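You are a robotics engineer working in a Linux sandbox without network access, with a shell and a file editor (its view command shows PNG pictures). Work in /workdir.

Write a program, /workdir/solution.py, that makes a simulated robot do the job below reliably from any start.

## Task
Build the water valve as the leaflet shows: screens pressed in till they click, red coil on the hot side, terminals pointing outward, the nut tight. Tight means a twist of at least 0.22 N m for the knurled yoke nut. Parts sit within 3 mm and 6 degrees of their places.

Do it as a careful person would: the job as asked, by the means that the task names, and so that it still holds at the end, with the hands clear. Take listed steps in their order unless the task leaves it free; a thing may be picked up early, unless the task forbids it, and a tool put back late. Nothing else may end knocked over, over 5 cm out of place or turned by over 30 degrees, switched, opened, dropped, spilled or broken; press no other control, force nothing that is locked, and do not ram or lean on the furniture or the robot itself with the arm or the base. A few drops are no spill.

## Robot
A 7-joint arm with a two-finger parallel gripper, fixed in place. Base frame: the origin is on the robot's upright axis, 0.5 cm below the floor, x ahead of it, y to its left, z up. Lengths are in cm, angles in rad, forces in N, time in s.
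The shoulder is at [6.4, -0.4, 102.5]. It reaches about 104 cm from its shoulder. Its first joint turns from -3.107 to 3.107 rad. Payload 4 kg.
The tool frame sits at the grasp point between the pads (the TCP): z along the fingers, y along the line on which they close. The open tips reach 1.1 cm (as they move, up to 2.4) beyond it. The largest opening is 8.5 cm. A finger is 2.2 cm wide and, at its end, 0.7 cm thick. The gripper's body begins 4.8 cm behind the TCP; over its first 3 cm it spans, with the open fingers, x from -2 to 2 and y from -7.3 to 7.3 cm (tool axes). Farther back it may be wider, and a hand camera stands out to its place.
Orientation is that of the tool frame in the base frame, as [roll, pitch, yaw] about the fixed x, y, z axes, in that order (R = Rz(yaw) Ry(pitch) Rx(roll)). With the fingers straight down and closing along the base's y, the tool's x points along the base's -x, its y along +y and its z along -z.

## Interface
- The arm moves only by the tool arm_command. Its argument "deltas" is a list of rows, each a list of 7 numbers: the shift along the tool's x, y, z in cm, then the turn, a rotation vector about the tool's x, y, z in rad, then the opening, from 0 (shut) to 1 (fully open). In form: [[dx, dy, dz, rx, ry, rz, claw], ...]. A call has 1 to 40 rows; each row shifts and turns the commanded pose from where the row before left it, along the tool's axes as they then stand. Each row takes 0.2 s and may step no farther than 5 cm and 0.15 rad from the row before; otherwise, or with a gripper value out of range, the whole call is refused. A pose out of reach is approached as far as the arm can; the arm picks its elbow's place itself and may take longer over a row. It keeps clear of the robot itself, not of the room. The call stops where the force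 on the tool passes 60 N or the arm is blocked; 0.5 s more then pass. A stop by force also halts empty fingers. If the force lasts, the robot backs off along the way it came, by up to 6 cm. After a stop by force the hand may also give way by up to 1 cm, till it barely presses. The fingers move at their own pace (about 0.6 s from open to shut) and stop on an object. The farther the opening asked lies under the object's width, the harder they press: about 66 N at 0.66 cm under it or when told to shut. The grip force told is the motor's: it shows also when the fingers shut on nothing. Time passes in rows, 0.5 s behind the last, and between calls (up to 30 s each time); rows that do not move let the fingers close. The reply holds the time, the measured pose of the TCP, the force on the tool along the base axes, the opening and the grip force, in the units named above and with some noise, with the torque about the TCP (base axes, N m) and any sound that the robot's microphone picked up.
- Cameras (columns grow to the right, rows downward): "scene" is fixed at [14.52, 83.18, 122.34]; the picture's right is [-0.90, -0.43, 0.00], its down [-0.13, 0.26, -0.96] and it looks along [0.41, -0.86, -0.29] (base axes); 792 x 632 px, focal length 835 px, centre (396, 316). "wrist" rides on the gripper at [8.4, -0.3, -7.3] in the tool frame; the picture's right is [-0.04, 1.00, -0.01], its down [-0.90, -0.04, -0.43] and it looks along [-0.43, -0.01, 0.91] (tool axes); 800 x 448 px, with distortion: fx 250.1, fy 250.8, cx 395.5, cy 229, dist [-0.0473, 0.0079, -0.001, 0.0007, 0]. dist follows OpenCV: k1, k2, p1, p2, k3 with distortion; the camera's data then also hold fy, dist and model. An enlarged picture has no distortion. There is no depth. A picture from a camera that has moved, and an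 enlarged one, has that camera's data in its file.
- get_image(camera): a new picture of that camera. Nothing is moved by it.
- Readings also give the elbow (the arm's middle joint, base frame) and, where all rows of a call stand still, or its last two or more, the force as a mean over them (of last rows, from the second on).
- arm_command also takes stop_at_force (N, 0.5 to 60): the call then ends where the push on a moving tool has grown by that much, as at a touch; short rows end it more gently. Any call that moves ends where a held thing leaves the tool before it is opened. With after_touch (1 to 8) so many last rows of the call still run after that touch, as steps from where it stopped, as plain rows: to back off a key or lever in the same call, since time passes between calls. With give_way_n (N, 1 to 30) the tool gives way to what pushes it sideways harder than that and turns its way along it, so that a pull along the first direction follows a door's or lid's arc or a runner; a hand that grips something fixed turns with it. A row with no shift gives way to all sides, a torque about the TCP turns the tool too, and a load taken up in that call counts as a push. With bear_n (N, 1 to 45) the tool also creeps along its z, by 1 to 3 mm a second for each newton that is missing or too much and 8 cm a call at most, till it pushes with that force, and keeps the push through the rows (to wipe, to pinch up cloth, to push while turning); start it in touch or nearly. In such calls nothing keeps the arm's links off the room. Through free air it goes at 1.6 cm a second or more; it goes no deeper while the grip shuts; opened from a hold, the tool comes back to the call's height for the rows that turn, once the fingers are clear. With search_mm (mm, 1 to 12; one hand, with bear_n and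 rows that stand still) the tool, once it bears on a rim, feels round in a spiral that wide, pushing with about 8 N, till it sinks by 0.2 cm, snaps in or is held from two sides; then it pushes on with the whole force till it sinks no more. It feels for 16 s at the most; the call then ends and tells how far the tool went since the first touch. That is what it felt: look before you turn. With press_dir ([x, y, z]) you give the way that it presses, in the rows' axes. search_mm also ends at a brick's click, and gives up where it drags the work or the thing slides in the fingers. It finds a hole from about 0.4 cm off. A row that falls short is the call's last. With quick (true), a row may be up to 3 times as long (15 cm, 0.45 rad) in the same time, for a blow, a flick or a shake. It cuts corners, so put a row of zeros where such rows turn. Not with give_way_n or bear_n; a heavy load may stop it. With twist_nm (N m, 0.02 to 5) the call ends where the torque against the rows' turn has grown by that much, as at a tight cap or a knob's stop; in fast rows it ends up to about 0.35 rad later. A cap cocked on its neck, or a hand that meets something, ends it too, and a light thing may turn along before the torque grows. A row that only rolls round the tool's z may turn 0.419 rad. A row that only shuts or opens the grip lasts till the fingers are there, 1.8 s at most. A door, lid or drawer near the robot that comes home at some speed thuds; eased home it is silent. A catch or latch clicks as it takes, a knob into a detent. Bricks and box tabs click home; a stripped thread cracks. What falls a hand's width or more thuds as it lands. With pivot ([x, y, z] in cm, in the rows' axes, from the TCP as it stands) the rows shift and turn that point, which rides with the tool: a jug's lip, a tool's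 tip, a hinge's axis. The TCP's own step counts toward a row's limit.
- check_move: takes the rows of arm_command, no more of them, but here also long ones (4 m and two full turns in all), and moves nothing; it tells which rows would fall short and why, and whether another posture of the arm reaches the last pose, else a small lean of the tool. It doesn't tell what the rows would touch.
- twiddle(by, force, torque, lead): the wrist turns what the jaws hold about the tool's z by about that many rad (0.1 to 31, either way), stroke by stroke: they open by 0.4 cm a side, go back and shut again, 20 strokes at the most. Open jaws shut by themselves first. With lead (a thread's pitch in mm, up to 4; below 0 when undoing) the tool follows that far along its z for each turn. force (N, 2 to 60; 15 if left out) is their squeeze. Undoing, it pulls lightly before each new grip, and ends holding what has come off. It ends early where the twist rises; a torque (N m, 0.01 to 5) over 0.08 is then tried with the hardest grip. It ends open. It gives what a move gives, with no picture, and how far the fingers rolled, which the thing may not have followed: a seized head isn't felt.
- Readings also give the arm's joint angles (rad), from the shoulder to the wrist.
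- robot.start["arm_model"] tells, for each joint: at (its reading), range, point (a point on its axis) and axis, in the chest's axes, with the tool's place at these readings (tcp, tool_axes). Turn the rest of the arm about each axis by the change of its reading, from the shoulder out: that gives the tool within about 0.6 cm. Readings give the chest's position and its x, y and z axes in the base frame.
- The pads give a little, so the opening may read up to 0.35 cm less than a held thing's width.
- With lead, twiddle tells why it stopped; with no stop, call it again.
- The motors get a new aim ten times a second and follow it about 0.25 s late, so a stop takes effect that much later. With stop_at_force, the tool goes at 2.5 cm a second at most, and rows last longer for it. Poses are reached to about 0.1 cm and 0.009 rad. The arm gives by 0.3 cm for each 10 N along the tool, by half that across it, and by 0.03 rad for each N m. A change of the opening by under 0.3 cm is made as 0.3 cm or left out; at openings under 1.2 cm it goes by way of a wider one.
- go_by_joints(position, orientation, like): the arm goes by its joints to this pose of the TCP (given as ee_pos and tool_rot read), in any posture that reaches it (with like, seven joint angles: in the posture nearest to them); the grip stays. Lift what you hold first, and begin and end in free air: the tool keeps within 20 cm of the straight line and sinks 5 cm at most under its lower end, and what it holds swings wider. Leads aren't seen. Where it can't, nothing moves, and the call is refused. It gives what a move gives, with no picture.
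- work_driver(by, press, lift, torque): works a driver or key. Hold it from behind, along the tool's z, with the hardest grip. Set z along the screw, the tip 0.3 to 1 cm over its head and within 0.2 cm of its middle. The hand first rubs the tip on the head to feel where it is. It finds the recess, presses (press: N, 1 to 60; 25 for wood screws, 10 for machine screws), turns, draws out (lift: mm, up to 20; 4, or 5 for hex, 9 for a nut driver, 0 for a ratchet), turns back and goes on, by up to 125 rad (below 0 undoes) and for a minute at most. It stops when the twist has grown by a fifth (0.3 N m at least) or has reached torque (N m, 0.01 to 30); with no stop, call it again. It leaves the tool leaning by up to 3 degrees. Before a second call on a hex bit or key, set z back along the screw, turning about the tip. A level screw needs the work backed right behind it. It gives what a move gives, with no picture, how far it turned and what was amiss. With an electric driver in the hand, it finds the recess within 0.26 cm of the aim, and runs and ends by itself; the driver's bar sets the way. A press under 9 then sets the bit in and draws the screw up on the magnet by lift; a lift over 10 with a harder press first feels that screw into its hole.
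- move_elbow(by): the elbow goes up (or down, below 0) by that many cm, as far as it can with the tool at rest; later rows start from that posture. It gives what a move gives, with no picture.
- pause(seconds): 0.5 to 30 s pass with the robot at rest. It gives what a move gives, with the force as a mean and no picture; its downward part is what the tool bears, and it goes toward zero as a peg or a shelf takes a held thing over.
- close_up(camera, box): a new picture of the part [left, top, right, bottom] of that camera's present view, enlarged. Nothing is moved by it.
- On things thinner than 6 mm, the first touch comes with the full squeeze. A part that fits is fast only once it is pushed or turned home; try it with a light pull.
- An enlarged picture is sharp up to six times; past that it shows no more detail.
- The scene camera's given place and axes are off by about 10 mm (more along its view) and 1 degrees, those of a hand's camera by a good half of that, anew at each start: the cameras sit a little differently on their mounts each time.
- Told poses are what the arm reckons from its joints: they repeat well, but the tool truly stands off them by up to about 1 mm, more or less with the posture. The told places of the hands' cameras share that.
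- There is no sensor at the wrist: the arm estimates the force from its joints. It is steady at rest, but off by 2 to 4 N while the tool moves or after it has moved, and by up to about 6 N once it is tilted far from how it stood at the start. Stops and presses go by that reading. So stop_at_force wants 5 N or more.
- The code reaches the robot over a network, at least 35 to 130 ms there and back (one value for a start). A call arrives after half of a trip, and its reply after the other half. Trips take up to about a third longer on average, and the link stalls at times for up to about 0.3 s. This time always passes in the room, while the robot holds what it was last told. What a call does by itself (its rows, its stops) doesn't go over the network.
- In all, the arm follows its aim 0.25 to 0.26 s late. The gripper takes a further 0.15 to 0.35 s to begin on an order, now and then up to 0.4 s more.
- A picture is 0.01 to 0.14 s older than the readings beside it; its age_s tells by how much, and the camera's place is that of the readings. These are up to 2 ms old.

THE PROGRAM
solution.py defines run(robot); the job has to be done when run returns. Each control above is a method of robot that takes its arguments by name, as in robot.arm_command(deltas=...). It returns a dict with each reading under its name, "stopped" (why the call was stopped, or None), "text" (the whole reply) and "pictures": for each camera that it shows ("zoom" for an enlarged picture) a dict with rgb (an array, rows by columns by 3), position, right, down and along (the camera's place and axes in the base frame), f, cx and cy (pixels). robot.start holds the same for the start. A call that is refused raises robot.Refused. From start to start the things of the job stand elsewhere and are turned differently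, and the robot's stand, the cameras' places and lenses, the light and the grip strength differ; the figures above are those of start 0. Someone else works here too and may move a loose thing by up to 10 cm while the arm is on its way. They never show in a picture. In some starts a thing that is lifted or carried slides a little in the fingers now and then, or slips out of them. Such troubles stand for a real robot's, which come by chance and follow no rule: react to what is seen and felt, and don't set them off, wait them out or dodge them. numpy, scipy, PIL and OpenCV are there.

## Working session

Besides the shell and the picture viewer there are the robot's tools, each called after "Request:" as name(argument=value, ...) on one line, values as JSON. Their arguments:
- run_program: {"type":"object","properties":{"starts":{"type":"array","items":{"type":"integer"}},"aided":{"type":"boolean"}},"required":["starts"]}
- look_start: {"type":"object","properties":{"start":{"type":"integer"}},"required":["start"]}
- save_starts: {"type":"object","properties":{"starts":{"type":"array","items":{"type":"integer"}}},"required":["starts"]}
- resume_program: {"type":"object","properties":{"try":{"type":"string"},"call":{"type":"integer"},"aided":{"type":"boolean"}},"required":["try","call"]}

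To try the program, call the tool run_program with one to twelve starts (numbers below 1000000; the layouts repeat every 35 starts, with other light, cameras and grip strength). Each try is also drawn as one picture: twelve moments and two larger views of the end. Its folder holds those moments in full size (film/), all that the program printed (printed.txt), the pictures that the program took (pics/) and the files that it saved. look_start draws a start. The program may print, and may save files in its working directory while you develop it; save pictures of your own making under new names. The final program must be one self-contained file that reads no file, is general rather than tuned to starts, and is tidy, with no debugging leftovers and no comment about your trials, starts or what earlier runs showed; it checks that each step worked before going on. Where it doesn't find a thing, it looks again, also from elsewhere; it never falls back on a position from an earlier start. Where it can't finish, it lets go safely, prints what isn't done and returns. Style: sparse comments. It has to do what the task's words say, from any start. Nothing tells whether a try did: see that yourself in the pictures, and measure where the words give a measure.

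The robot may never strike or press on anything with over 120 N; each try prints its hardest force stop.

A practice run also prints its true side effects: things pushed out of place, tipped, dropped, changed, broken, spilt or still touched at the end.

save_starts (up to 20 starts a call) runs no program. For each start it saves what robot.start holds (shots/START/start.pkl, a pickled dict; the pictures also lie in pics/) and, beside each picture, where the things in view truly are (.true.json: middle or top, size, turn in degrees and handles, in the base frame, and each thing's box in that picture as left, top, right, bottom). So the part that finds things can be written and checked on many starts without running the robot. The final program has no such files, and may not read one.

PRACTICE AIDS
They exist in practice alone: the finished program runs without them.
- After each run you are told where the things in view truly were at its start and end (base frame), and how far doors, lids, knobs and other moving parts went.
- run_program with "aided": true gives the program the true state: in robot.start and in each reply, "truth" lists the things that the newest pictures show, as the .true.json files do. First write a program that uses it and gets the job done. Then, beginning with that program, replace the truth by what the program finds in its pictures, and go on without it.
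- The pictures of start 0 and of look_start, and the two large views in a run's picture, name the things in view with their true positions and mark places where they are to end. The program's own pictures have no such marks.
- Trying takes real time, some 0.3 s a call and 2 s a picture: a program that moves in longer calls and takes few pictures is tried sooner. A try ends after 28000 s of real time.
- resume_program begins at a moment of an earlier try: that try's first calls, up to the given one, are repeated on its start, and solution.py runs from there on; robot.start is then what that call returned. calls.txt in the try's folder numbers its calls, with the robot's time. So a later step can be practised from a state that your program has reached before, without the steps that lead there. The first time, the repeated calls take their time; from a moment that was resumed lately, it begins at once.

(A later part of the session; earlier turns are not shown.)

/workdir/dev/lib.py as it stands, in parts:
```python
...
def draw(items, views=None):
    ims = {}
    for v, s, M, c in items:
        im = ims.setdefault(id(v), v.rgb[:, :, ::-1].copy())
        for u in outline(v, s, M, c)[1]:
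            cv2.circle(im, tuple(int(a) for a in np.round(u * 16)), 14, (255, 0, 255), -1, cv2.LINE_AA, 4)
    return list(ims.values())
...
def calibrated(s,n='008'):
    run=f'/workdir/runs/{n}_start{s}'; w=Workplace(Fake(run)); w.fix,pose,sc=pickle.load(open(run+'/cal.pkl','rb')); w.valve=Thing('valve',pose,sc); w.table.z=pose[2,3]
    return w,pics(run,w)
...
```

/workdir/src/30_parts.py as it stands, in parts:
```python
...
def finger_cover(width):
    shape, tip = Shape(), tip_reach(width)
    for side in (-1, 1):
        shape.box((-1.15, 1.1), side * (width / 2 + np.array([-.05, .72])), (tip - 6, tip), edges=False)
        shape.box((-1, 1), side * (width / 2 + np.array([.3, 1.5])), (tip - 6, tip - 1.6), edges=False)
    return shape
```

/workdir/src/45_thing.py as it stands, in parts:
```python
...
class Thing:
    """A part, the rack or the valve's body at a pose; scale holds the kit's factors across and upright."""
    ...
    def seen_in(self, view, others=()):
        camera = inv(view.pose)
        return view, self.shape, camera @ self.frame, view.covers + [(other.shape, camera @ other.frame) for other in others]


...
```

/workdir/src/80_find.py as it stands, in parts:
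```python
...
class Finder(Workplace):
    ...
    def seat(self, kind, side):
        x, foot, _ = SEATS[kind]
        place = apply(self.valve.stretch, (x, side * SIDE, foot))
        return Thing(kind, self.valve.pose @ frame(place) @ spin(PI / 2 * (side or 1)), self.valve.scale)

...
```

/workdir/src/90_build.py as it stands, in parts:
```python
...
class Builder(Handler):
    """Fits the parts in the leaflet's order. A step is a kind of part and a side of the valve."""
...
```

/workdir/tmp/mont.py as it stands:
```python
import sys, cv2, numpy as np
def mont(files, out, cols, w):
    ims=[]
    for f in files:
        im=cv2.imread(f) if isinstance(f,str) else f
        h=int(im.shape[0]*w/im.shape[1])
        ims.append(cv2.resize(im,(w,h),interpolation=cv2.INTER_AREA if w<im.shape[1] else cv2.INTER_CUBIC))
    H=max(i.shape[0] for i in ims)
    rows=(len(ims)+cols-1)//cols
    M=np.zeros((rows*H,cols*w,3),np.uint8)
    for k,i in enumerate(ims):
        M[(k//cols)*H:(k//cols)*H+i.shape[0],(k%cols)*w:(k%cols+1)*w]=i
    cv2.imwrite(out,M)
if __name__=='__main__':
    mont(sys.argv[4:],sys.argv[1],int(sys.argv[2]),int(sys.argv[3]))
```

```bash
cd /workdir; grep -v '^#' runs/012_start30/log.txt | cut -c1-230
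```

```text
POSTURE 3.716257533668397 -1.8415926535897933 [0.613, 0.731, 0.997, 1.129, -0.597, 1.56, -1.436]
calibrate [-0.126 -0.015 -0.62  -0.012 -0.001  0.005] [0.984 1.018] 66.17158579484648 [0.834 0.907 0.913]
calibrate [-0.109  0.174 -0.91  -0.012  0.    -0.003] [0.978 1.012] 66.8028604467522 [0.835 0.911 0.912 0.985 0.994]
POSTURE 1.6077409231748447 -1.5415926535897932 [0.445, 0.812, 0.525, 1.463, -0.447, 0.997, -1.196]
calibrate [-0.104  0.154 -0.787 -0.012  0.    -0.002] [0.977 1.007] 66.7251424049647 [0.832 0.911 0.908 0.923 0.9  ]
calibrate [-0.108  0.181 -0.908 -0.012  0.    -0.002] [0.979 1.008] 66.79818126751826 [0.835 0.909 0.91  0.922 0.907 0.985 0.994 0.988 0.984]
hot 1
guess [50.41  28.81  66.798] [blue coil0:0.88@[50.3 28.7 68.1], blue coil180:0.86@[50.3 28.7 68.1], blue coil90:0.71@[50.3 28.7 68.1]]
guess [58.81  19.21  66.798] [red coil0:0.77@[58.6 19.2 68.1], red coil180:0.74@[58.6 19.2 68.1], red coil90:0.65@[58.6 19.2 68.1]]
guess [48.81  -1.19  66.798] [nut0:0.84@[48.9 -1.  68. ], nut180:0.62@[48.9 -1.  68. ], diaphragm180:0.42@[48.6 -1.  67.7]]
guess [60.81  29.21  66.798] [guide0:0.95@[60.8 29.2 69.5], screen90:0.54@[61.2 29.  67.8], screen90:0.52@[61.2 29.  67.8]]
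guess [56.41  23.21  66.798] [guide0:0.94@[56.4 23.2 69.5], screen0:0.55@[56.7 23.4 67.8], screen121:0.53@[56.5 23.7 67.4]]
guess [68.41  -3.99  66.798] [screen0:0.85@[68.4 -4.2 67.8], screen121:0.55@[68.7 -4.6 67.4], screen100:0.41@[68.8 -5.1 67.7]]
guess [42.01   6.81  66.798] [diaphragm0:0.87@[41.8  6.6 67.7], diaphragm180:0.86@[41.8  6.6 67.7], diaphragm109:0.43@[41.9  6.6 67.6]]
guess [46.81  14.01  66.798] [diaphragm180:0.41@[45.3 13.  67.7], diaphragm109:0.35@[45.8 12.9 67.6], diaphragm0:0.28@[45.9 13.  67.7]]
guess [ 64.41  -13.99   66.798] [diaphragm109:0.28@[ 66.5 -13.4  67.6], diaphragm180:0.27@[ 63.3 -14.5  67.7], diaphragm0:0.19@[ 65.8 -13.8  67.7]]
guess [ 49.21  -13.99   66.798] [screen0:0.82@[ 49.1 -14.   67.8], screen121:0.53@[ 49.5 -14.4  67.4], screen100:0.39@[ 49.7 -14.8  67.7]]
guess [40.81  44.01  66.798] [diaphragm0:0.90@[40.7 44.2 67.7], diaphragm180:0.89@[40.7 44.2 67.7], diaphragm109:0.50@[41.  44.2 67.6]]
guess [46.01  14.01  66.798] [rack0:0.90@[46.1 16.  67.5], yoke90:0.57@[47.  15.6 68.1], yoke180:0.49@[46.2 15.6 67.3]]
POSTURE 0.6546780816630928 0.9584073464102069 [0.173, 0.731, -0.297, 1.904, 0.368, 0.557, 0.625]
close rack0:0.90@[46.1 16.  67.5] -> [rack0:0.89@[46.1 16.  67.5]] rack0:0.89@[46.1 16.  67.5]
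in rack plunger0:0.81@[45.2 14.  68.6]
in rack plunger0:0.81@[47.  18.  68.6]
guess [ 64.41  -13.99   66.798] [yoke0:0.92@[ 64.4 -14.   67.3], yoke180:0.75@[ 64.4 -14.1  67.3], yoke90:0.60@[ 64.1 -13.5  68.1]]
SURVEY [blue coil0:0.88@[50.3 28.7 68.1], red coil0:0.77@[58.6 19.2 68.1], nut0:0.84@[48.9 -1.  68. ], guide0:0.95@[60.8 29.2 69.5], guide0:0.94@[56.4 23.2 69.5], screen0:0.85@[68.4 -4.2 67.8], diaphragm0:0.87@[41.8  6.6 67.7], sc
===== ('screen', 1) None
grip screen0:0.85@[68.4 -4.2 67.8] cost 0.13 0.13 w 0.29361603246184226 z [ 0.  0. -1.] x [-0.893 -0.45   0.   ]
POSTURE 2.705080868464705 -2.607467175347948 [0.22, 1.086, 0.661, 1.134, -0.646, 1.117, -2.234]
close screen0:0.85@[68.4 -4.2 67.8] -> [screen0:0.86@[68.4 -4.3 67.8]] screen1:0.86@[68.4 -4.3 67.8]
grip screen0:0.86@[68.4 -4.3 67.8] cost 0.13 0.13 w 0.29361603246184226 z [ 0.  0. -1.] x [-0.873 -0.488  0.   ]
POSTURE 2.6340085373710025 -2.563137477087846 [0.209, 1.115, 0.637, 1.145, -0.654, 1.07, -2.185]
grasp screen 0.29 0.29
well held? -0.14 -0.15
in hand 0.83 [-0.035 -0.003 -0.027] [-0.    -0.001 -0.   ]
well held? -0.14 -0.15
lowered 0 [-0.028 -0.019  0.195] [0.5 0.1 1.5]
seated? ('screen', 1) 0.93 [ 0.034  0.024 -0.005]
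===== ('screen', -1) None
grip screen0:0.82@[ 49.1 -14.   67.8] cost 0.07 0.07 w 0.29361603246184226 z [ 0.  0. -1.] x [0.524 0.852 0.   ]
close screen0:0.82@[ 49.1 -14.   67.8] -> [screen0:0.80@[ 49.1 -14.1  67.9]] screen0:0.88@[ 49.1 -14.1  67.9]
grip screen0:0.88@[ 49.1 -14.1  67.9] cost 0.07 0.07 w 0.29361603246184226 z [ 0.  0. -1.] x [0.718 0.696 0.   ]
grasp screen 0.29 0.29
well held? -0.11 -0.15
POSTURE 1.4318612980705439 -1.535430515860496 [0.377, 0.84, 0.478, 1.618, -0.501, 0.813, -1.129]
in hand 0.87 [-0.014 -0.003  0.003] [ 0.     0.001 -0.   ]
well held? -0.1 -0.15
lowered 0 [-0.011  0.05   0.138] [ 0.7 -0.9  2.6]
seated? ('screen', -1) 0.92 [-0.009  0.038  0.003]
===== ('diaphragm', 1) None
grip diaphragm0:0.87@[41.8  6.6 67.7] cost 0.0 0.0 w 1.174464129847369 z [ 0.  0. -1.] x [0.983 0.181 0.   ]
POSTURE 1.1938086956888299 1.8999999999999997 [-0.133, 0.674, -0.429, 2.122, 0.611, 0.461, 1.309]
close diaphragm0:0.87@[41.8  6.6 67.7] -> [diaphragm0:0.92@[41.8  6.6 67.7]] diaphragm0:0.92@[41.8  6.6 67.7]
grip diaphragm0:0.92@[41.8  6.6 67.7] cost 0.0 0.0 w 1.174464129847369 z [ 0.  0. -1.] x [0.983 0.182 0.   ]
grasp diaphragm 0.83 1.17
well held? -0.03 -0.09
in hand 0.46 [0.028 0.004 0.012] [-0. -0.  0.]
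SLID? 0.56 [-0.003 -0.     0.167] [-0.     0.143 -0.   ]
well held? 0.61 -0.09
lowered 0 [ 0.045 -0.018 -0.089] [-0.9  0.3  5.1]
seated? ('diaphragm', 1) 0.91 [ 0.03   0.027 -0.006]
===== ('diaphragm', -1) None
grip diaphragm0:0.90@[40.7 44.2 67.7] cost 0.0 0.0 w 1.174464129847369 z [ 0.  0. -1.] x [0.618 0.786 0.   ]
POSTURE 2.6135372336105576 1.8999999999999995 [0.614, 0.981, -0.552, 1.393, 0.578, 0.925, 1.482]
close diaphragm0:0.90@[40.7 44.2 67.7] -> [diaphragm0:0.91@[40.8 44.2 67.7]] diaphragm0:0.91@[40.8 44.2 67.7]
grip diaphragm0:0.91@[40.8 44.2 67.7] cost 0.0 0.0 w 1.174464129847369 z [ 0.  0. -1.] x [0.618 0.786 0.   ]
grasp diaphragm 0.83 1.17
well held? -0.09 -0.09
POSTURE 0.9901636607919784 -1.4398235384933316 [0.326, 0.934, 0.428, 1.424, -0.449, 0.876, -1.105]
in hand 0.66 [ 0.099 -0.003  0.035] [-0.     0.002 -0.   ]
SLID? 0.8 [0.113 0.004 0.018] [-0.     0.069 -0.   ]
well held? 0.26 -0.09
lowered 0 [-0.022  0.014  0.068] [-0.9 -1.5  4.8]
seated? ('diaphragm', -1) 0.91 [-0.019  0.067  0.009]
===== ('plunger', 1) None
grip plunger0:0.81@[45.2 14.  68.6] cost 0.12 0.0 w 0.645955271416053 z [ 0.  0. -1.] x [0.942 0.336 0.   ]
POSTURE 1.0124379104411503 -1.9 [0.654, 0.695, 0.454, 1.97, -0.527, 0.592, -1.405]
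close plunger0:0.81@[45.2 14.  68.6] -> [plunger0:0.63@[45.3 14.  68.6], plunger0:0.63@[45.3 14.  68.6], plunger89:0.45@[46.2 13.1 67.6]] plunger1:0.63@[45.3 14.  68.7]
grip plunger0:0.63@[45.3 14.  68.6] cost 0.07 0.0 w 0.645955271416053 z [ 0.  0. -1.] x [0.942 0.337 0.   ]
grasp plunger 0.65 0.65
well held? -0.15 -0.15
POSTURE 1.6994175751044196 1.5649218066371429 [-0.028, 0.946, -0.435, 1.377, 0.449, 0.918, 1.243]
in hand 0.76 [ 0.004 -0.002 -0.   ] [-0.     0.005  0.   ]
well held? -0.14 -0.15
lowered 0 [-0.004 -0.053  0.028] [ 1.2 -0.7  0.1]
seated? ('plunger', 1) 0.8 [-0.032 -0.054  0.007]
===== ('plunger', -1) None
grip plunger0:0.81@[47.  18.  68.6] cost 0.11 0.0 w 0.645955271416053 z [ 0.  0. -1.] x [0.916 0.401 0.   ]
POSTURE 2.1237971629131494 1.8999999999999995 [0.056, 0.785, -0.541, 1.831, 0.6, 0.695, 1.37]
close plunger0:0.81@[47.  18.  68.6] -> [plunger0:0.58@[47.  18.  68.7], plunger0:0.58@[47.  18.  68.7], plunger91:0.48@[46.2 18.8 67.5]] plunger0:0.58@[47.  18.  68.7]
grip plunger0:0.58@[47.  18.  68.7] cost 0.05 0.0 w 0.645955271416053 z [ 0.  0. -1.] x [0.916 0.401 0.   ]
grasp plunger 0.65 0.65
well held? -0.15 -0.15
POSTURE 1.2008171311806706 -1.66414335827666 [0.332, 0.915, 0.433, 1.414, -0.436, 0.908, -1.34]
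in hand 0.74 [-0.011  0.001 -0.01 ] [0.    0.004 0.   ]
well held? -0.15 -0.15
lowered 0 [ 0.014 -0.008  0.006] [2.3 0.7 3. ]
seated? ('plunger', -1) 0.88 [0.017 0.002 0.001]
===== ('guide', 1) None
grip guide0:0.94@[56.4 23.2 69.5] cost 0.0 0.0 w 1.174464129847369 z [ 0.  0. -1.] x [0.908 0.419 0.   ]
POSTURE 2.2809100449147905 1.8999999999999992 [0.15, 0.932, -0.527, 1.414, 0.527, 0.937, 1.517]
close guide0:0.94@[56.4 23.2 69.5] -> [guide0:0.86@[56.5 23.2 69.5]] guide0:0.86@[56.5 23.2 69.5]
grip guide0:0.86@[56.5 23.2 69.5] cost 0.0 0.0 w 1.174464129847369 z [ 0.  0. -1.] x [0.909 0.418 0.   ]
grasp guide 1.15 1.17
well held? -0.14 -0.15
in hand 0.92 [-0.066 -0.005 -0.02 ] [ 0.003 -0.003  0.   ]
well held? -0.12 -0.15
lowered 0 [-0.023 -0.     0.075] [ 0.1 -0.8  0.7]
seated? ('guide', 1) 0.87 [-0.019  0.001  0.004]
===== ('guide', -1) None
grip guide0:0.95@[60.8 29.2 69.5] cost 0.0 0.0 w 1.174464129847369 z [ 0.  0. -1.] x [0.883 0.47  0.   ]
close guide0:0.95@[60.8 29.2 69.5] -> [guide0:0.87@[60.8 29.2 69.5]] guide0:0.87@[60.8 29.2 69.5]
grip guide0:0.87@[60.8 29.2 69.5] cost 0.0 0.0 w 1.174464129847369 z [ 0.  0. -1.] x [0.883 0.47  0.   ]
grasp guide 1.15 1.17
well held? -0.15 -0.15
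in hand 0.89 [-0.008 -0.008  0.008] [ 0.006 -0.002 -0.   ]
well held? -0.12 -0.15
lowered 0 [-0.029 -0.017  0.056] [ 0.6 -1.4  1.5]
seated? ('guide', -1) 0.9 [-0.016 -0.017 -0.003]
===== ('red coil', 1) None
grip red coil0:0.77@[58.6 19.2 68.1] cost 0.09 0.09 w 2.740416302977194 z [ 0.  0. -1.] x [-0.553  0.833  0.   ]
POSTURE 2.2881746220103167 1.805590585871797 [0.063, 0.963, -0.536, 1.405, 0.555, 0.92, 1.405]
close red coil0:0.77@[58.6 19.2 68.1] -> [red coil0:0.74@[58.6 19.2 68.1], red coil0:0.75@[58.6 19.2 68.1], red coil179:0.68@[58.6 19.2 68.1]] red coil1:0.75@[58.6 19.2 68.1]
grip red coil0:0.75@[58.6 19.2 68.1] cost 0.09 0.09 w 2.740416302977194 z [ 0.  0. -1.] x [-0.552  0.834  0.   ]
POSTURE 2.2740090697539586 1.8060510897754012 [0.075, 1.014, -0.51, 1.419, 0.579, 0.857, 1.386]
grasp red coil 2.77 2.74
well held? 0.15 0.15
in hand 0.85 [-0.009  0.011 -0.042] [-0.    -0.006  0.   ]
well held? 0.18 0.15
lowered 0 [ 0.036 -0.052  0.086] [-0.3 -0.9  6.6]
seated? ('red coil', 1) 0.84 [ 0.015 -0.001  0.002]
===== ('blue coil', -1) None
grip blue coil0:0.88@[50.3 28.7 68.1] cost 0.06 0.06 w 2.740416302977194 z [ 0.  0. -1.] x [ 0.849 -0.528  0.   ]
close blue coil0:0.88@[50.3 28.7 68.1] -> [blue coil0:0.85@[50.3 28.7 68.1]] blue coil1:0.84@[50.3 28.7 68.1]
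grip blue coil0:0.85@[50.3 28.7 68.1] cost 0.06 0.06 w 2.740416302977194 z [ 0.  0. -1.] x [ 0.848 -0.531  0.   ]
grasp blue coil 2.74 2.74
well held? -0.14 0.15
in hand 0.74 [ 0.15  -0.005  0.154] [ 0.002 -0.01   0.   ]
SLID? 0.82 [-0.031 -0.001  0.371] [-0.    -0.012  0.   ]
well held? -0.08 0.15
lowered 0 [ 0.075 -0.039 -0.026] [-1.6  0.1  5.5]
seated? ('blue coil', -1) 0.81 [ 0.054 -0.071 -0.01 ]
===== ('yoke', 0) None
grip yoke0:0.92@[ 64.4 -14.   67.3] cost 0.04 0.04 w 2.5446722813359663 z [ 0.  0. -1.] x [0.812 0.584 0.   ]
close yoke0:0.92@[ 64.4 -14.   67.3] -> [yoke0:0.91@[ 64.4 -14.   67.4]] yoke0:0.91@[ 64.4 -14.   67.4]
grip yoke0:0.91@[ 64.4 -14.   67.4] cost 0.04 0.04 w 2.5446722813359663 z [ 0.  0. -1.] x [0.813 0.582 0.   ]
grasp yoke 2.52 2.54
well held? -0.14 -0.15
in hand 0.91 [ 0.003 -0.005  0.03 ] [ 0.002  0.001 -0.   ]
well held? -0.14 -0.15
lowered 0 [0.079 0.028 0.093] [-1.6 -1.6  4.2]
seated? ('yoke', 0) 0.92 [0.057 0.017 0.007]
===== ('nut', 0) None
grip nut0:0.84@[48.9 -1.  68. ] cost 0.0 0.0 w 2.740416302977194 z [ 0.  0. -1.] x [ 1.    -0.023  0.   ]
POSTURE 1.273299199578389 1.8999999999999997 [-0.302, 0.74, -0.405, 1.908, 0.494, 0.59, 1.449]
close nut0:0.84@[48.9 -1.  68. ] -> [nut0:0.85@[48.9 -0.9 68.1]] nut0:0.84@[48.9 -0.9 68.1]
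grip nut0:0.85@[48.9 -0.9 68.1] cost 0.0 0.0 w 2.740416302977194 z [ 0.  0. -1.] x [ 1.    -0.022  0.   ]
grasp nut 2.74 2.74
well held? 0.23 -0.15
in hand 0.9 [-0.032 -0.003  0.04 ] [0.001 0.001 0.   ]
well held? 0.07 -0.15
lowered 0 [-0.009  0.005  0.033] [ 3.1 -1.1  5.8]
seated? ('nut', 0) 0.31 [0.014 0.012 0.04 ]
seated? ('nut', 0) 0.84 [0.021 0.016 0.4  ]
seated? ('nut', 0) 0.84 [0.002 0.018 0.429]
seated? ('nut', 0) 0.85 [-0.031  0.02   0.49 ]
seated? ('nut', 0) 0.29 [-0.005  0.014  0.981]
NUT 0.3998862346045087 None
seated? ('nut', 0) 0.84 [0.007 0.005 0.08 ]
seated? ('nut', 0) 0.85 [-0.018  0.006  0.118]
seated? ('nut', 0) 0.84 [-0.049  0.007  0.173]
seated? ('nut', 0) 0.27 [-0.01   0.007  0.726]
seated? ('nut', 0) 0.32 [0.013 0.002 1.057]
NUT 0.11818204054750936 None
seated? ('nut', 0) 0.82 [-0.001  0.001  0.044]
seated? ('nut', 0) 0.81 [ 0.015 -0.01   0.072]
seated? ('nut', 0) 0.43 [ 0.007 -0.003  0.447]
seated? ('nut', 0) 0.35 [ 0.009 -0.006  0.702]
seated? ('nut', 0) 0.34 [-0.009 -0.002  1.015]
NUT 0.04370560588995431 the twist at the wrist rose to the torque asked for
TWIST -0.13 47 [0.28, 0.2, 0.57, 0.21, -0.02, 0.46, 0.06, -0.01, 0.49, 0.1, 0.41, 0.5, 0.64, 0.26, 0.16, 0.58, 0.26, 0.15, 0.47, 0.04, -0.08, 0.05, 0.32, 0.65, 0.13, -0.24, 0.87, 0.68, 0.07, -0.21, 0.69, 0.81, 0.36, 0.14, -0.07, 0
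seated? ('nut', 0) 0.89 [-0.01   0.032  0.095]
END real 958 cpu 66 pics 107
```

```bash
cd /workdir && grep -v '^#' runs/012_start0/log.txt | sed -n '/SURVEY/,$p' | head -60 | cut -c1-200; tail -1 runs/012_start0/log.txt
```

```text
SURVEY [blue coil0:0.87@[45.5 35.1 84.3], red coil0:0.88@[44.5 20.9 84.3], nut0:0.81@[48.1 13.3 84.3], guide0:0.91@[52.9 38.6 85.7], guide0:0.91@[47.4  0.9 85.7], screen0:0.84@[ 57.3 -27.1  84.1], scr
===== ('screen', 1) None
grip screen0:0.84@[ 57.3 -27.1  84.1] cost 0.08 0.08 w 0.3155119029543178 z [ 0.  0. -1.] x [0.498 0.867 0.   ]
close screen0:0.84@[ 57.3 -27.1  84.1] -> [screen0:0.87@[ 57.3 -27.1  84.1]] screen0:0.87@[ 57.3 -27.1  84.1]
grip screen0:0.87@[ 57.3 -27.1  84.1] cost 0.08 0.08 w 0.3155119029543178 z [ 0.  0. -1.] x [0.378 0.926 0.   ]
grasp screen 0.32 0.32
well held? -0.13 -0.15
in hand 0.92 [-0.009 -0.     0.012] [ 0.    -0.002  0.   ]
well held? -0.12 -0.15
lowered 0 [-0.049  0.008  0.161] [-0.9  0.1  1.8]
seated? ('screen', 1) 0.94 [-0.001 -0.027  0.004]
===== ('screen', -1) None
grip screen0:0.84@[ 48.2 -25.2  84.1] cost 0.07 0.07 w 0.3155119029543178 z [ 0.  0. -1.] x [0.635 0.773 0.   ]
close screen0:0.84@[ 48.2 -25.2  84.1] -> [screen0:0.80@[ 48.2 -25.2  84.1]] screen0:0.87@[ 48.2 -25.1  84.1]
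grip screen0:0.87@[ 48.2 -25.1  84.1] cost 0.08 0.08 w 0.3155119029543178 z [ 0.  0. -1.] x [0.766 0.643 0.   ]
grasp screen 0.32 0.32
well held? -0.1 -0.15
in hand 0.92 [-0.047 -0.    -0.016] [ 0.001 -0.002  0.   ]
well held? -0.11 -0.15
lowered 0 [-0.027  0.019  0.179] [-0.4 -0.5  1.5]
seated? ('screen', -1) 0.92 [-0.037  0.009 -0.003]
===== ('diaphragm', 1) None
grip diaphragm180:0.89@[54.7 17.2 83.9] cost 16.03 16.03 w 2.355822208725573 z [ 0.289 -0.818 -0.498] x [ 0.166 -0.469  0.867]
close diaphragm180:0.89@[54.7 17.2 83.9] -> [diaphragm180:0.26@[54.9 17.2 84. ], diaphragm0:0.90@[54.8 17.2 83.9], diaphragm179:0.57@[55.1 17.4 83.6]] diaphragm0:0.90@[54.8 17.2 83.9]
grip diaphragm0:0.90@[54.8 17.2 83.9] cost 0.0 0.0 w 1.2620476118172712 z [ 0.  0. -1.] x [0.943 0.333 0.   ]
grasp diaphragm 0.91 1.26
well held? -0.14 -0.15
in hand 0.47 [-0.025  0.006 -0.004] [ 0. -0.  0.]
SLID? 0.59 [-0.441 -0.016  0.665] [-0.    -0.377  0.   ]
well held? 1.75 -0.15
lowered 0 [ 0.041  0.01  -0.268] [-2.5  1.   4.6]
seated? ('diaphragm', 1) 0.52 [ 0.003 -0.004  0.002]
MISHAP the diaphragm does not seem to sit right
===== ('diaphragm', 1) the diaphragm does not seem to sit right
POSTURE 3.225077237432032 2.387988673838875 [-0.29, 0.819, -0.801, 1.054, 0.555, 1.464, 2.051]
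seated? ('diaphragm', 1) 0.49 [ 0.004 -0.001 -0.005]
===== ('diaphragm', 1) None
guess [86.41  45.19  83.062] [diaphragm180:0.39@[88.7 44.1 83.9], diaphragm109:0.29@[88.4 46.1 84. ], diaphragm0:0.28@[86.8 45.5 83.9]]
guess [82.41   9.99  83.062] [diaphragm180:0.32@[83.   9.1 83.9], diaphragm109:0.28@[82.9  9.5 84. ], diaphragm0:0.22@[83.3  9.7 83.9]]
guess [88.41  41.99  83.062] [diaphragm180:0.39@[88.6 44.5 83.9], diaphragm0:0.32@[90.9 41.9 83.9], diaphragm109:0.28@[89.1 41.9 84. ]]
guess [72.81  45.19  83.062] [diaphragm180:0.35@[72.4 46.7 83.9], diaphragm109:0.28@[74.4 46.4 84. ], diaphragm0:0.24@[72.7 46.2 83.9]]
guess [68.81  49.59  83.062] [diaphragm180:0.27@[69.7 51.  83.9], diaphragm109:0.26@[70.2 49.  84. ], diaphragm0:0.25@[69.7 51.5 83.9]]
guess [90.01  21.19  83.062] [diaphragm180:0.39@[89.2 21.2 83.9], diaphragm109:0.34@[88.7 22.7 84. ], diaphragm0:0.24@[89.2 21.8 83.9]]
guess [ 51.61  -41.21   83.062] [diaphragm180:0.35@[ 52.  -41.1  83.9], diaphragm109:0.25@[ 50.5 -41.7  84. ], diaphragm0:0.22@[ 51.7 -41.5  83.9]]
guess [ 75.61  -29.21   83.062] [diaphragm180:0.33@[ 76.3 -28.7  83.9], diaphragm109:0.27@[ 76. -29.  84.], diaphragm0:0.21@[ 76.3 -29.3  83.9]]
guess [90.81  45.59  83.062] [diaphragm109:0.36@[89.3 45.9 84. ], diaphragm180:0.35@[88.6 45.  83.9], diaphragm0:0.28@[88.9 46.1 83.9]]
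guess [ 56.41  -40.41   83.062] [diaphragm180:0.36@[ 58.1 -40.4  83.9], diaphragm109:0.25@[ 56.4 -40.2  84. ], diaphragm0:0.21@[ 55.1 -40.2  83.9]]
guess [90.01  25.99  83.062] [diaphragm109:0.36@[88.6 24.3 84. ], diaphragm180:0.25@[88.4 23.8 83.9], diaphragm0:0.22@[88.7 24.3 83.9]]
guess [97.21  22.39  83.062] [diaphragm109:0.32@[96.9 21.3 84. ], diaphragm0:0.32@[98.8 21.7 83.9], diaphragm180:0.29@[98.8 21.9 83.9]]
guess [79.21  48.79  83.062] [diaphragm0:0.29@[79.9 48.3 83.9], diaphragm109:0.26@[79.5 48.1 84. ], diaphragm180:0.20@[78.9 48.4 83.9]]
guess [ 88.41  -44.81   83.062] [diaphragm180:0.39@[ 88.7 -43.   83.9], diaphragm0:0.33@[ 88.6 -43.4  83.9], diaphragm109:0.24@[ 87.9 -44.7  84. ]]
guess [74.81  55.19  83.062] [diaphragm180:0.30@[73.  54.4 83.9], diaphragm0:0.16@[73.1 54.7 83.9], diaphragm109:0.15@[73.9 52.9 84. ]]
guess [80.41  57.59  83.062] [diaphragm109:0.38@[80.5 58.5 84. ], diaphragm180:0.22@[79.6 55.  83.9], diaphragm0:0.16@[80.4 54.9 83.9]]
guess [ 91.61  -42.41   83.062] [diaphragm180:0.41@[ 88.8 -43.   83.9], diaphragm0:0.32@[ 92.7 -42.9  83.9], diaphragm109:0.27@[ 93.2 -43.9  84. ]]
guess [96.41  27.59  83.062] [diaphragm109:0.27@[98.2 29.5 84. ], diaphragm0:0.23@[95.4 29.4 83.9], diaphragm180:0.21@[93.9 28.3 83.9]]
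guess [83.61  55.59  83.062] [diaphragm109:0.33@[83.1 55.9 84. ], diaphragm180:0.27@[84.9 56.6 83.9], diaphragm0:0.17@[85.6 54.5 83.9]]
guess [ 90.41  -50.01   83.062] [diaphragm109:0.38@[ 90.7 -48.5  84. ], diaphragm0:0.36@[ 91.9 -48.3  83.9], diaphragm180:0.32@[ 91.5 -48.   83.9]]
POSTURE 5.702129066858674 2.141592653589793 [-0.428, 0.822, -1.138, 0.976, 0.735, 1.702, 1.712]
guess [54.898 -5.615 83.454] [diaphragm0:0.31@[54.4 -6.5 84.1], diaphragm111:0.19@[56.8 -6.3 84.4], diaphragm180:0.03@[58.1 -3.8 84.3]]
guess [55.537  0.663 83.454] [diaphragm109:0.23@[57.2  3.8 84.3], diaphragm0:0.22@[58.2  3.2 84.4], diaphragm180:0.00@[57.7 -2.5 84.3]]
END real 1517 cpu 92 pics 128
```

```bash
cd /workdir && cat >> dev/lib.py <<'E'
def builder(s,n):
    w0,V=calibrated(s,n); w=Builder(w0.robot); w.fix,w.valve=w0.fix,w0.valve; w.table.z=w0.table.z
    for v in V:
        if not v.dist.any(): v.covers=[(finger_cover(v.width), inv(w.mount))]
    return w,V
def bright(im,g=.6): return np.uint8(255*(im/255.)**g)
def label(im,t):
    im=np.ascontiguousarray(im); cv2.putText(im,str(t),(8,30),0,.9,(0,255,255),2); return im
E
cat > tmp/t18.py <<'E'
exec(open('/workdir/dev/lib.py').read())
ims=[]
for s in (0,8,30):
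    w,V=builder(s,'012'); k=0
    for i,v in enumerate(V):
        if getattr(v,'held',[0])[0]=='diaphragm' and k<1+(s==30):
            k+=1
            v.pose=w.mount; t=Thing('diaphragm',v.held[1],w.valve.scale)
            ims+= [label(bright(draw([t.seen_in(v)])[0]),s)]
            u=V[i+1]; ims+=[bright(draw([w.seat('diaphragm',1 if k==1 else -1).seen_in(u,[w.valve])])[0])]
mont(ims,'tmp/m.jpg',2,760)
E
python3 tmp/t18.py; grep -v '^#\|^guess\|^POST' runs/012_start8/log.txt | sed -n '/diaphragm., 1) None/,$p' | head -40 | cut -c1-200
```

```text
===== ('diaphragm', 1) None
grip diaphragm180:0.90@[92.  18.3 74.6] cost 23.15 17.55 w 2.382946795970503 z [ 0.728 -0.472 -0.498] x [ 0.417 -0.271  0.867]
close diaphragm180:0.90@[92.  18.3 74.6] -> [diaphragm180:0.70@[91.8 18.7 74.4], diaphragm0:0.90@[92.  18.4 74.8], diaphragm178:0.72@[91.8 18.7 74.4]] diaphragm0:0.90@[92.  18.4 74.8]
grip diaphragm0:0.90@[92.  18.4 74.8] cost 7.26 4.96 w 1.2765786406984836 z [ 0.728 -0.471 -0.498] x [ 0.418 -0.27   0.867]
grasp diaphragm 0.82 1.28
MISHAP the fingers did not close on the diaphragm
===== ('diaphragm', 1) the fingers did not close on the diaphragm
===== ('diaphragm', 1) None
SURVEY [blue coil0:0.85@[57.7 22.3 75. ], nut0:0.88@[ 51.9 -13.7  74.9], guide0:0.89@[52.4 25.3 76.4], guide0:0.96@[43.2 10.1 76.4], red coil0:0.85@[55.3 -4.6 75. ], diaphragm0:0.88@[46.3 39.2 74.6], 
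grip diaphragm180:0.90@[92.5 18.1 74.6] cost 24.47 23.12 w 2.382946795970503 z [ 0.603 -0.366 -0.709] x [ 0.719 -0.136  0.682]
MISHAP the arm did not get there
===== ('diaphragm', 1) the arm did not get there
===== ('diaphragm', 1) None
grip diaphragm180:0.90@[92.5 18.1 74.6] cost 24.47 23.12 w 2.382946795970503 z [ 0.603 -0.366 -0.709] x [ 0.719 -0.136  0.682]
MISHAP the arm did not get there
===== ('diaphragm', 1) the arm did not get there
===== ('diaphragm', 1) None
grip diaphragm180:0.90@[92.5 18.1 74.6] cost 24.47 23.12 w 2.382946795970503 z [ 0.603 -0.366 -0.709] x [ 0.719 -0.136  0.682]
close diaphragm180:0.90@[92.5 18.1 74.6] -> [diaphragm180:0.62@[92.2 18.5 74.4], diaphragm0:0.90@[92.5 18.1 74.6], diaphragm108:0.69@[92.5 18.1 74.7]] diaphragm1:0.90@[92.5 18.1 74.6]
grip diaphragm0:0.90@[92.5 18.1 74.6] cost 9.61 8.35 w 1.2765786406984836 z [ 0.603 -0.365 -0.709] x [ 0.719 -0.135  0.682]
grasp diaphragm 0.95 1.28
well held? 9.19 -0.15
SET DOWN diaphragm0:0.00@[52.  14.  74.6] -3.15 [ 0.264 -0.64  -0.721] [ 0.276 -0.666  0.693]
===== ('diaphragm', 1) None
grip diaphragm0:0.00@[52.  14.  74.6] cost 0.01 0.01 w 1.2765786406984836 z [ 0.  0. -1.] x [0.956 0.292 0.   ]
close diaphragm0:0.00@[52.  14.  74.6] -> [diaphragm0:0.91@[52.  13.9 74.6]] diaphragm0:0.91@[52.  13.9 74.6]
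grip diaphragm0:0.91@[52.  13.9 74.6] cost 0.01 0.01 w 1.2765786406984836 z [ 0.  0. -1.] x [0.957 0.289 0.   ]
grasp diaphragm 0.92 1.28
well held? -0.15 -0.15
in hand 0.54 [-0.055 -0.001 -0.043] [-0.     0.002  0.   ]
SLID? 0.69 [-0.322  0.005  0.453] [0.    0.119 0.   ]
well held? 0.45 -0.15
lowered 0 [ 0.006 -0.032  0.221] [ 4.   0.4 -1.9]
seated? ('diaphragm', 1) 0.52 [-0.04   0.003 -0.   ]
MISHAP the diaphragm does not seem to sit right
===== ('diaphragm', 1) the diaphragm does not seem to sit right
seated? ('diaphragm', 1) 0.39 [-0.012 -0.013 -0.001]
===== ('diaphragm', 1) None
SURVEY [blue coil0:0.85@[57.7 22.3 75. ], nut0:0.88@[ 51.9 -13.7  74.9], guide0:0.89@[52.4 25.3 76.4], guide0:0.96@[43.2 10.1 76.4], red coil0:0.85@[55.3 -4.6 75. ], diaphragm0:0.88@[46.3 39.2 74.6], 
grip diaphragm0:0.54@[64.3 -5.7 78.1] cost 0.06 0.06 w 1.2765786406984836 z [ 0.  0. -1.] x [0.471 0.882 0.   ]
```

View /workdir/tmp/m.jpg

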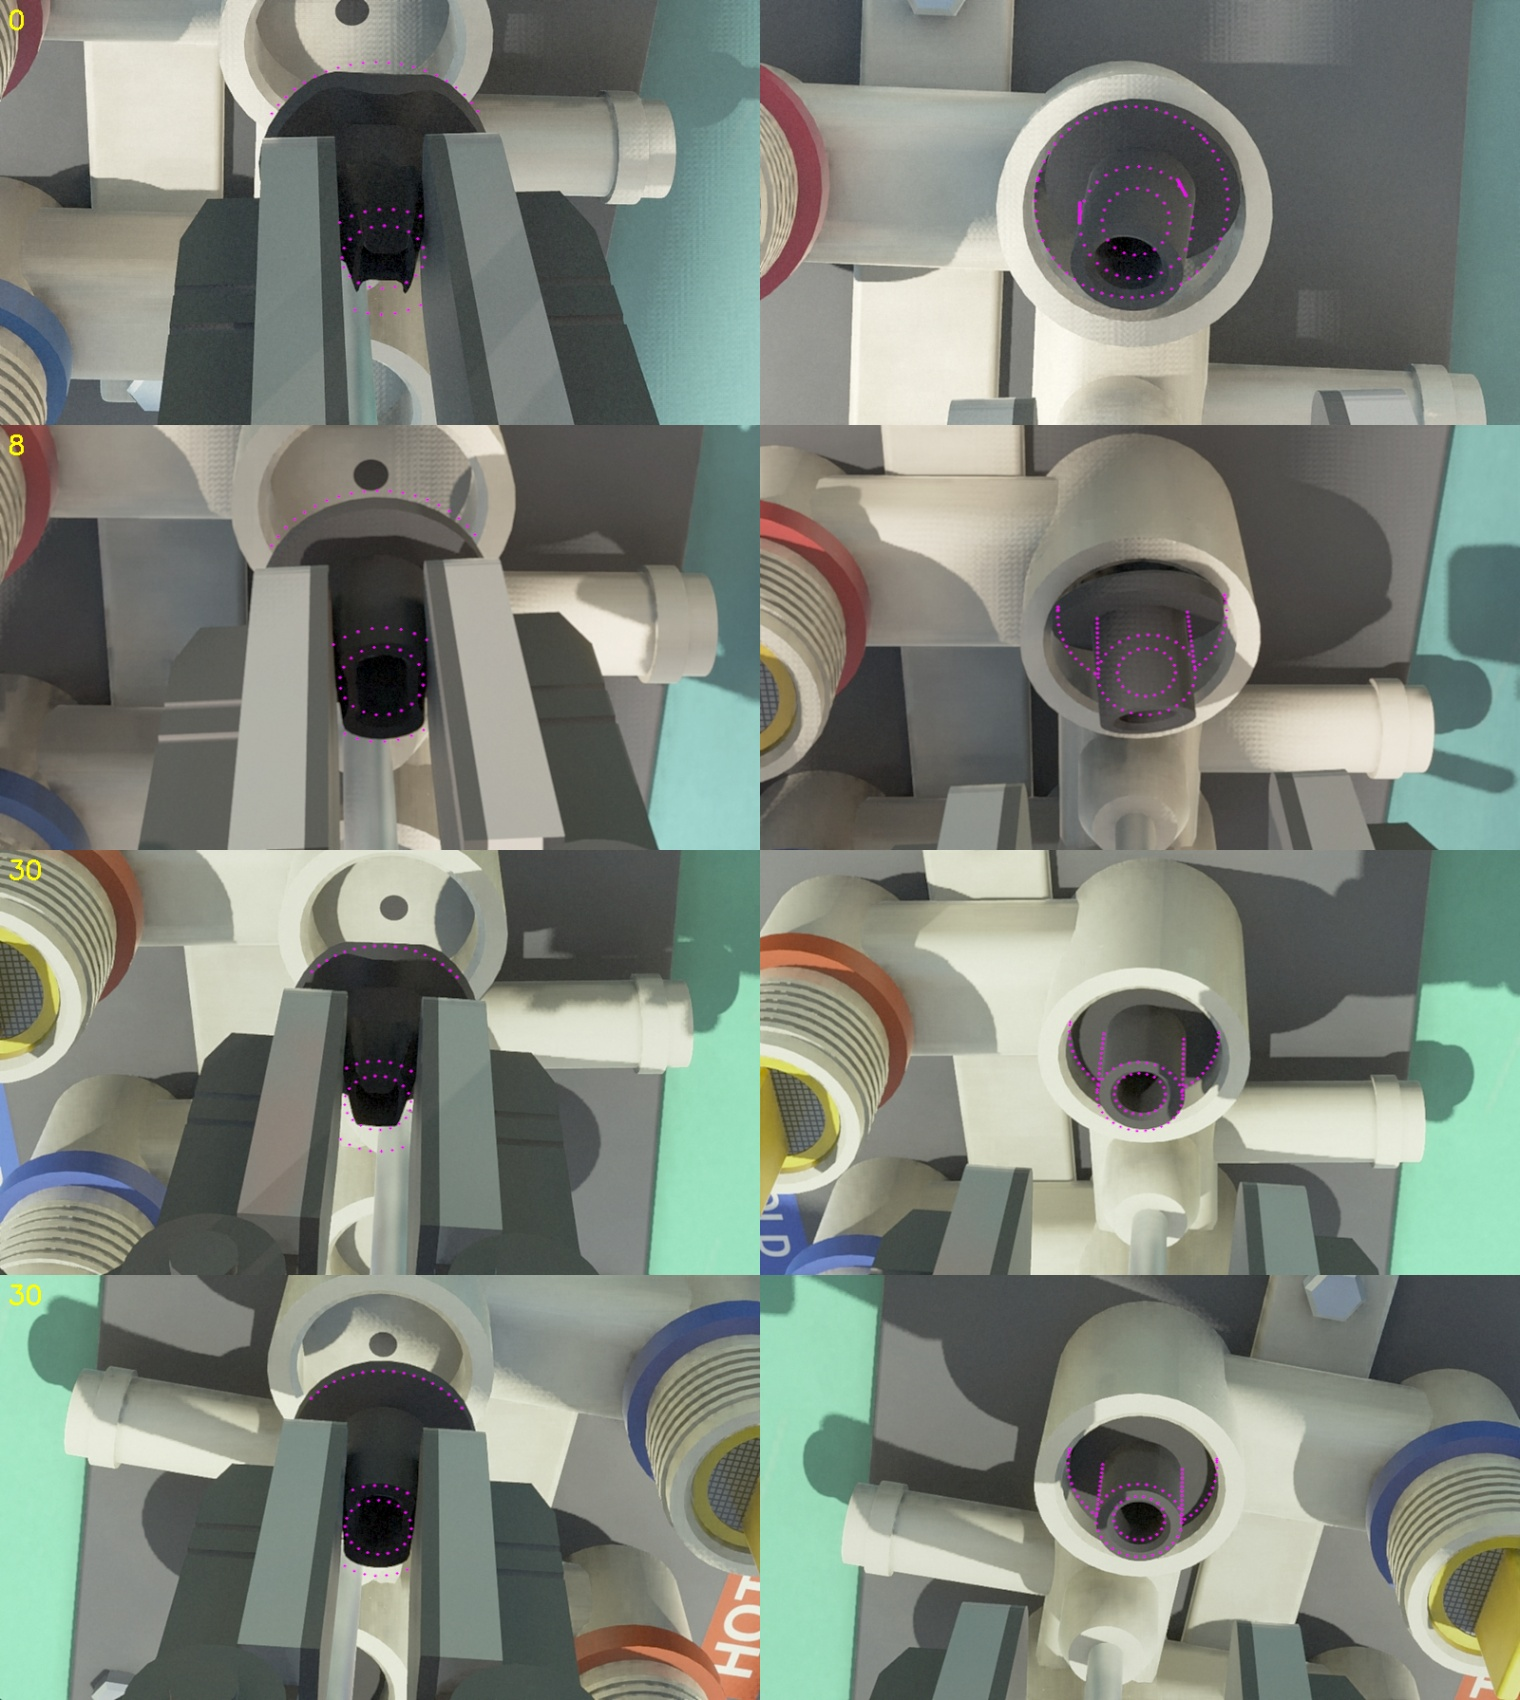

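```bash
cd /workdir && grep -n -B7 -A3 "did not get there" runs/012_start8/log.txt | head -50 | cut -c1-260; grep -v '^#\|^guess\|^POST\|^SURV\|^grip\|^====' runs/012_start8/log.txt | tail -n +45 | cut -c1-180
```

```text
252-# 200 PIC 77 get_image diaphragm
253-# 201 arm_com 13  337.1 [81.41, 15.67, 108.79] F [3.1, 1.6, -2.5] Tz -0.15 w 8.47 0.1 q7 -0.101 el 128
254-# 202 PIC 78 close_up diaphragm
255-guess [92.4   17.99  73.705] [diaphragm180:0.90@[92.5 18.1 74.6], diaphragm0:0.88@[92.6 18.1 74.6], diaphragm109:0.63@[93.2 17.8 74.6]]
256-SURVEY [blue coil0:0.85@[57.7 22.3 75. ], nut0:0.88@[ 51.9 -13.7  74.9], guide0:0.89@[52.4 25.3 76.4], guide0:0.96@[43.2 10.1 76.4], red coil0:0.85@[55.3 -4.6 75. ], diaphragm0:0.88@[46.3 39.2 74.6], yoke0:0.93@[ 59.  -29.7  74.2], rack0:0.84@[66.3 20.1 74
257-grip diaphragm180:0.90@[92.5 18.1 74.6] cost 24.47 23.12 w 2.382946795970503 z [ 0.603 -0.366 -0.709] x [ 0.719 -0.136  0.682]
258-# 203 arm_com 18  340.9 [81.47, 16.19, 107.66] F [2.5, 0.0, -2.7] Tz -0.07 w 5.47 0.1 q7 0.152 el 122 out of reach, approached as far as the arm can: row 3 (row 3: joint 4 at its end (1 is at the shoulder); short by 0.6 cm and 0.087 rad)
259:MISHAP the arm did not get there
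260:===== ('diaphragm', 1) the arm did not get there
261-# 204 arm_com 3  342.1 [81.46, 16.2, 107.67] F [2.5, -0.1, -2.7] Tz -0.07 w 5.47 0.1 q7 0.15 el 122
262-# 205 arm_com 2  343.4 [81.46, 16.2, 107.67] F [2.5, 0.0, -2.7] Tz -0.07 w 6.53 0.1 q7 0.15 el 122
263-# 206 arm_com 7  345.4 [77.85, 15.52, 111.81] F [2.5, 0.6, -0.7] Tz -0.09 w 6.53 0.1 q7 0.077 el 129
264-===== ('diaphragm', 1) None
265-grip diaphragm180:0.90@[92.5 18.1 74.6] cost 24.47 23.12 w 2.382946795970503 z [ 0.603 -0.366 -0.709] x [ 0.719 -0.136  0.682]
266-# 207 arm_com 16  348.9 [78.67, 16.23, 109.82] F [2.9, 0.0, -1.9] Tz -0.02 w 5.47 0.0 q7 0.319 el 124 out of reach, approached as far as the arm can: row 3 (row 3: joint 4 at its end (1 is at the shoulder); short by 1.0 cm and 0.087 rad)
267:MISHAP the arm did not get there
268:===== ('diaphragm', 1) the arm did not get there
269-# 208 arm_com 3  350.1 [78.66, 16.23, 109.84] F [2.9, 0.0, -1.9] Tz -0.03 w 5.47 0.1 q7 0.319 el 124
270-# 209 arm_com 2  351.3 [78.66, 16.23, 109.84] F [2.8, 0.0, -1.9] Tz -0.02 w 6.53 0.0 q7 0.319 el 124
271-# 210 arm_com 8  353.6 [74.2, 15.5, 114.04] F [2.2, 0.5, -2.6] Tz -0.21 w 6.53 0.0 q7 0.229 el 132
MISHAP the diaphragm is not where it was
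seated? ('diaphragm', 1) 0.4 [-0.027  0.003 -0.001]
close diaphragm0:0.88@[46.3 39.2 74.6] -> [diaphragm0:0.87@[46.3 39.1 74.6]] diaphragm0:0.87@[46.3 39.1 74.6]
grasp diaphragm 0.92 1.28
well held? -0.15 -0.15
in hand 0.43 [-0.041 -0.006 -0.013] [-0.001 -0.001 -0.   ]
SLID? 0.47 [-0.041 -0.006 -0.013] [-0.001 -0.001 -0.   ]
well held? -0.14 -0.15
lowered 0 [ 0.383 -0.027  2.21 ] [ 1.6 -3.2  1.2]
lowered 1 [0.423 0.033 2.22 ] [ 1.1 -2.6  0.5]
lowered 2 [0.28 0.04 1.81] [0.4 0.  2.1]
lowered 3 [0.05 0.   0.78] [3.7 2.3 0.7]
in hand 0.39 [-0.026 -0.006 -0.005] [-0.    -0.001 -0.   ]
SLID? 0.47 [-0.328  0.007  0.318] [-0.    -0.151  0.   ]
well held? 0.61 -0.15
lowered 0 [0.129 0.109 1.883] [ 1.5 -1.1  0.2]
lowered 1 [0.139 0.109 1.883] [ 1.2 -0.7  0.3]
lowered 2 [ 0.09  -0.02   1.903] [ 2.3 -0.9  1.1]
lowered 3 [ 0.2   -0.01   0.873] [0.8 1.2 1.8]
SET DOWN diaphragm0:0.00@[ 46.  -24.   74.6] -3.82 [ 0.106  0.107 -0.989] [0.699 0.699 0.151]
END real 667 cpu 100 pics 140
```

```bash
cd /workdir && grep -v '^#\|^guess\|^POST\|^SURV\|^grip\|^====' runs/012_start0/log.txt | tail -n +30 | cut -c1-180 | head -50; grep TWIST runs/012_start30/log.txt; grep -n "twiddle" runs/012_start30/log.txt | cut -c1-300
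```

```text
seated? ('diaphragm', 1) 0.52 [ 0.003 -0.004  0.002]
MISHAP the diaphragm does not seem to sit right
seated? ('diaphragm', 1) 0.49 [ 0.004 -0.001 -0.005]
close diaphragm0:0.91@[73.8 27.  83.9] -> [diaphragm0:0.90@[73.8 27.  83.9]] diaphragm0:0.89@[73.8 27.  83.9]
grasp diaphragm 0.91 1.26
well held? 0.37 -0.15
in hand 0.6 [-0.023 -0.007  0.005] [0.    0.001 0.   ]
SLID? 0.67 [-0.133  0.008  0.165] [0.   0.13 0.  ]
well held? -0.01 -0.15
lowered 0 [-0.011 -0.133  2.04 ] [-0.5 -0.6  0.7]
lowered 1 [-0.021 -0.123  2.04 ] [-0.8 -0.2  0.6]
lowered 2 [-0.02  0.11  1.62] [-0.5  0.7  2.9]
lowered 3 [0.01 0.22 1.34] [-1.1  1.1  3.7]
in hand 0.4 [-0.009 -0.007 -0.014] [ 0.    -0.002 -0.   ]
SLID? 0.61 [-0.658  0.008  0.523] [-0.    -0.183  0.   ]
well held? 0.63 -0.15
lowered 0 [-0.003  0.009  0.728] [-1.2 -0.5  2. ]
lowered 1 [-0.013 -0.001  0.738] [-1.5 -0.5  1.8]
lowered 2 [0.07  0.07  0.748] [-1.1  0.8  1.5]
lowered 3 [ 0.    -0.01   0.758] [-1.6  0.3  1.6]
SET DOWN diaphragm0:0.00@[60.  26.  83.9] -3.99 [-0.059  0.143 -0.988] [-0.378  0.913  0.155]
close diaphragm0:0.00@[60.  25.9 83.7] -> [diaphragm0:0.91@[59.9 26.3 83.9]] diaphragm0:0.91@[59.9 26.3 83.9]
grasp diaphragm 0.88 1.26
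well held? -0.13 -0.15
in hand 0.65 [ 0.004 -0.003 -0.001] [0. 0. 0.]
SLID? 0.69 [ 0.004 -0.003 -0.001] [0. 0. 0.]
well held? -0.13 -0.15
lowered 0 [-0.048  0.091  1.653] [-0.6 -1.1  2.8]
lowered 1 [-0.048  0.091  1.653] [-0.1 -0.8  2.5]
lowered 2 [0.02  0.01  1.533] [-0.6 -0.7  0.6]
lowered 3 [-0.03  -0.04   1.453] [-1.9 -0.4  0.2]
in hand 0.31 [-0.026 -0.002 -0.024] [ 0. -0.  0.]
SLID? 0.59 [-0.113  0.008 -0.121] [-0.    -0.145  0.   ]
well held? 1.78 -0.15
lowered 0 [ 0.035 -0.017  1.594] [-0.4  0.4  1.5]
lowered 1 [ 0.025 -0.017  1.584] [-0.8  0.3  1.5]
lowered 2 [0.05  0.06  1.464] [-0.7 -0.4  1.5]
lowered 3 [ 0.06  -0.12   1.434] [-0.8 -0.2  1.2]
SET DOWN diaphragm0:0.00@[60.  26.  83.9] -3.98 [-0.056  0.136 -0.989] [-0.378  0.914  0.147]
close diaphragm0:0.00@[59.9 26.  83.7] -> [diaphragm0:0.80@[59.9 26.  83.9]] diaphragm1:0.84@[59.9 26.  83.9]
grasp diaphragm 0.88 1.26
well held? -0.15 -0.15
in hand 0.69 [-0.047  0.006 -0.047] [ 0.    -0.001 -0.   ]
SLID? 0.73 [-0.046  0.006 -0.048] [ 0.001  0.038 -0.   ]
well held? 0.04 -0.15
lowered 0 [ 0.018 -0.007  1.688] [-1.  -0.8  1.5]
lowered 1 [ 0.008 -0.007  1.688] [-0.9 -0.8  1.5]
lowered 2 [-0.09   0.12   1.398] [0.6 0.3 0.9]
lowered 3 [ 0.03  -0.04   1.328] [-0.9 -0.6  1.1]
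in hand 0.38 [-0.016  0.002 -0.012] [ 0.    -0.001  0.   ]
TWIST -0.13 47 [0.28, 0.2, 0.57, 0.21, -0.02, 0.46, 0.06, -0.01, 0.49, 0.1, 0.41, 0.5, 0.64, 0.26, 0.16, 0.58, 0.26, 0.15, 0.47, 0.04, -0.08, 0.05, 0.32, 0.65, 0.13, -0.24, 0.87, 0.68, 0.07, -0.21, 0.69, 0.81, 0.36, 0.14, -0.07, 0.86, 0.52, 0.48, 0.08, 0.94, 0.81, -0.04, 0.61, 0.31, 0.18, 1.11, 0.94]
515:# 354 twiddle 0 {'by': 25, 'force': 20, 'torque': 0.5, 'lead': 1.25} 665.6 [61.82, 8.42, 79.05] F [2.3, -1.8, 1.2] Tz -0.06 w 4.03 0.1 q7 -2.857 el 125 fingers rolled: 17.453 strokes: 6
524:# 357 twiddle 0 {'by': 25, 'force': 20, 'torque': 0.5, 'lead': 1.25} 739.9 [61.88, 8.43, 78.75] F [1.4, -0.1, 1.8] Tz 0.03 w 4.0 0.1 q7 -2.833 el 126 fingers rolled: 17.104 strokes: 6
533:# 360 twiddle 0 {'by': 25, 'force': 20, 'torque': 0.5, 'lead': 1.25} 788.7 [61.76, 8.43, 78.69] F [1.7, 0.6, 0.5] Tz -0.11 w 4.07 0.1 q7 -0.642 el 130 fingers rolled: 5.096 strokes: 5 stopped: the twist at the wrist rose to the torque asked for
```

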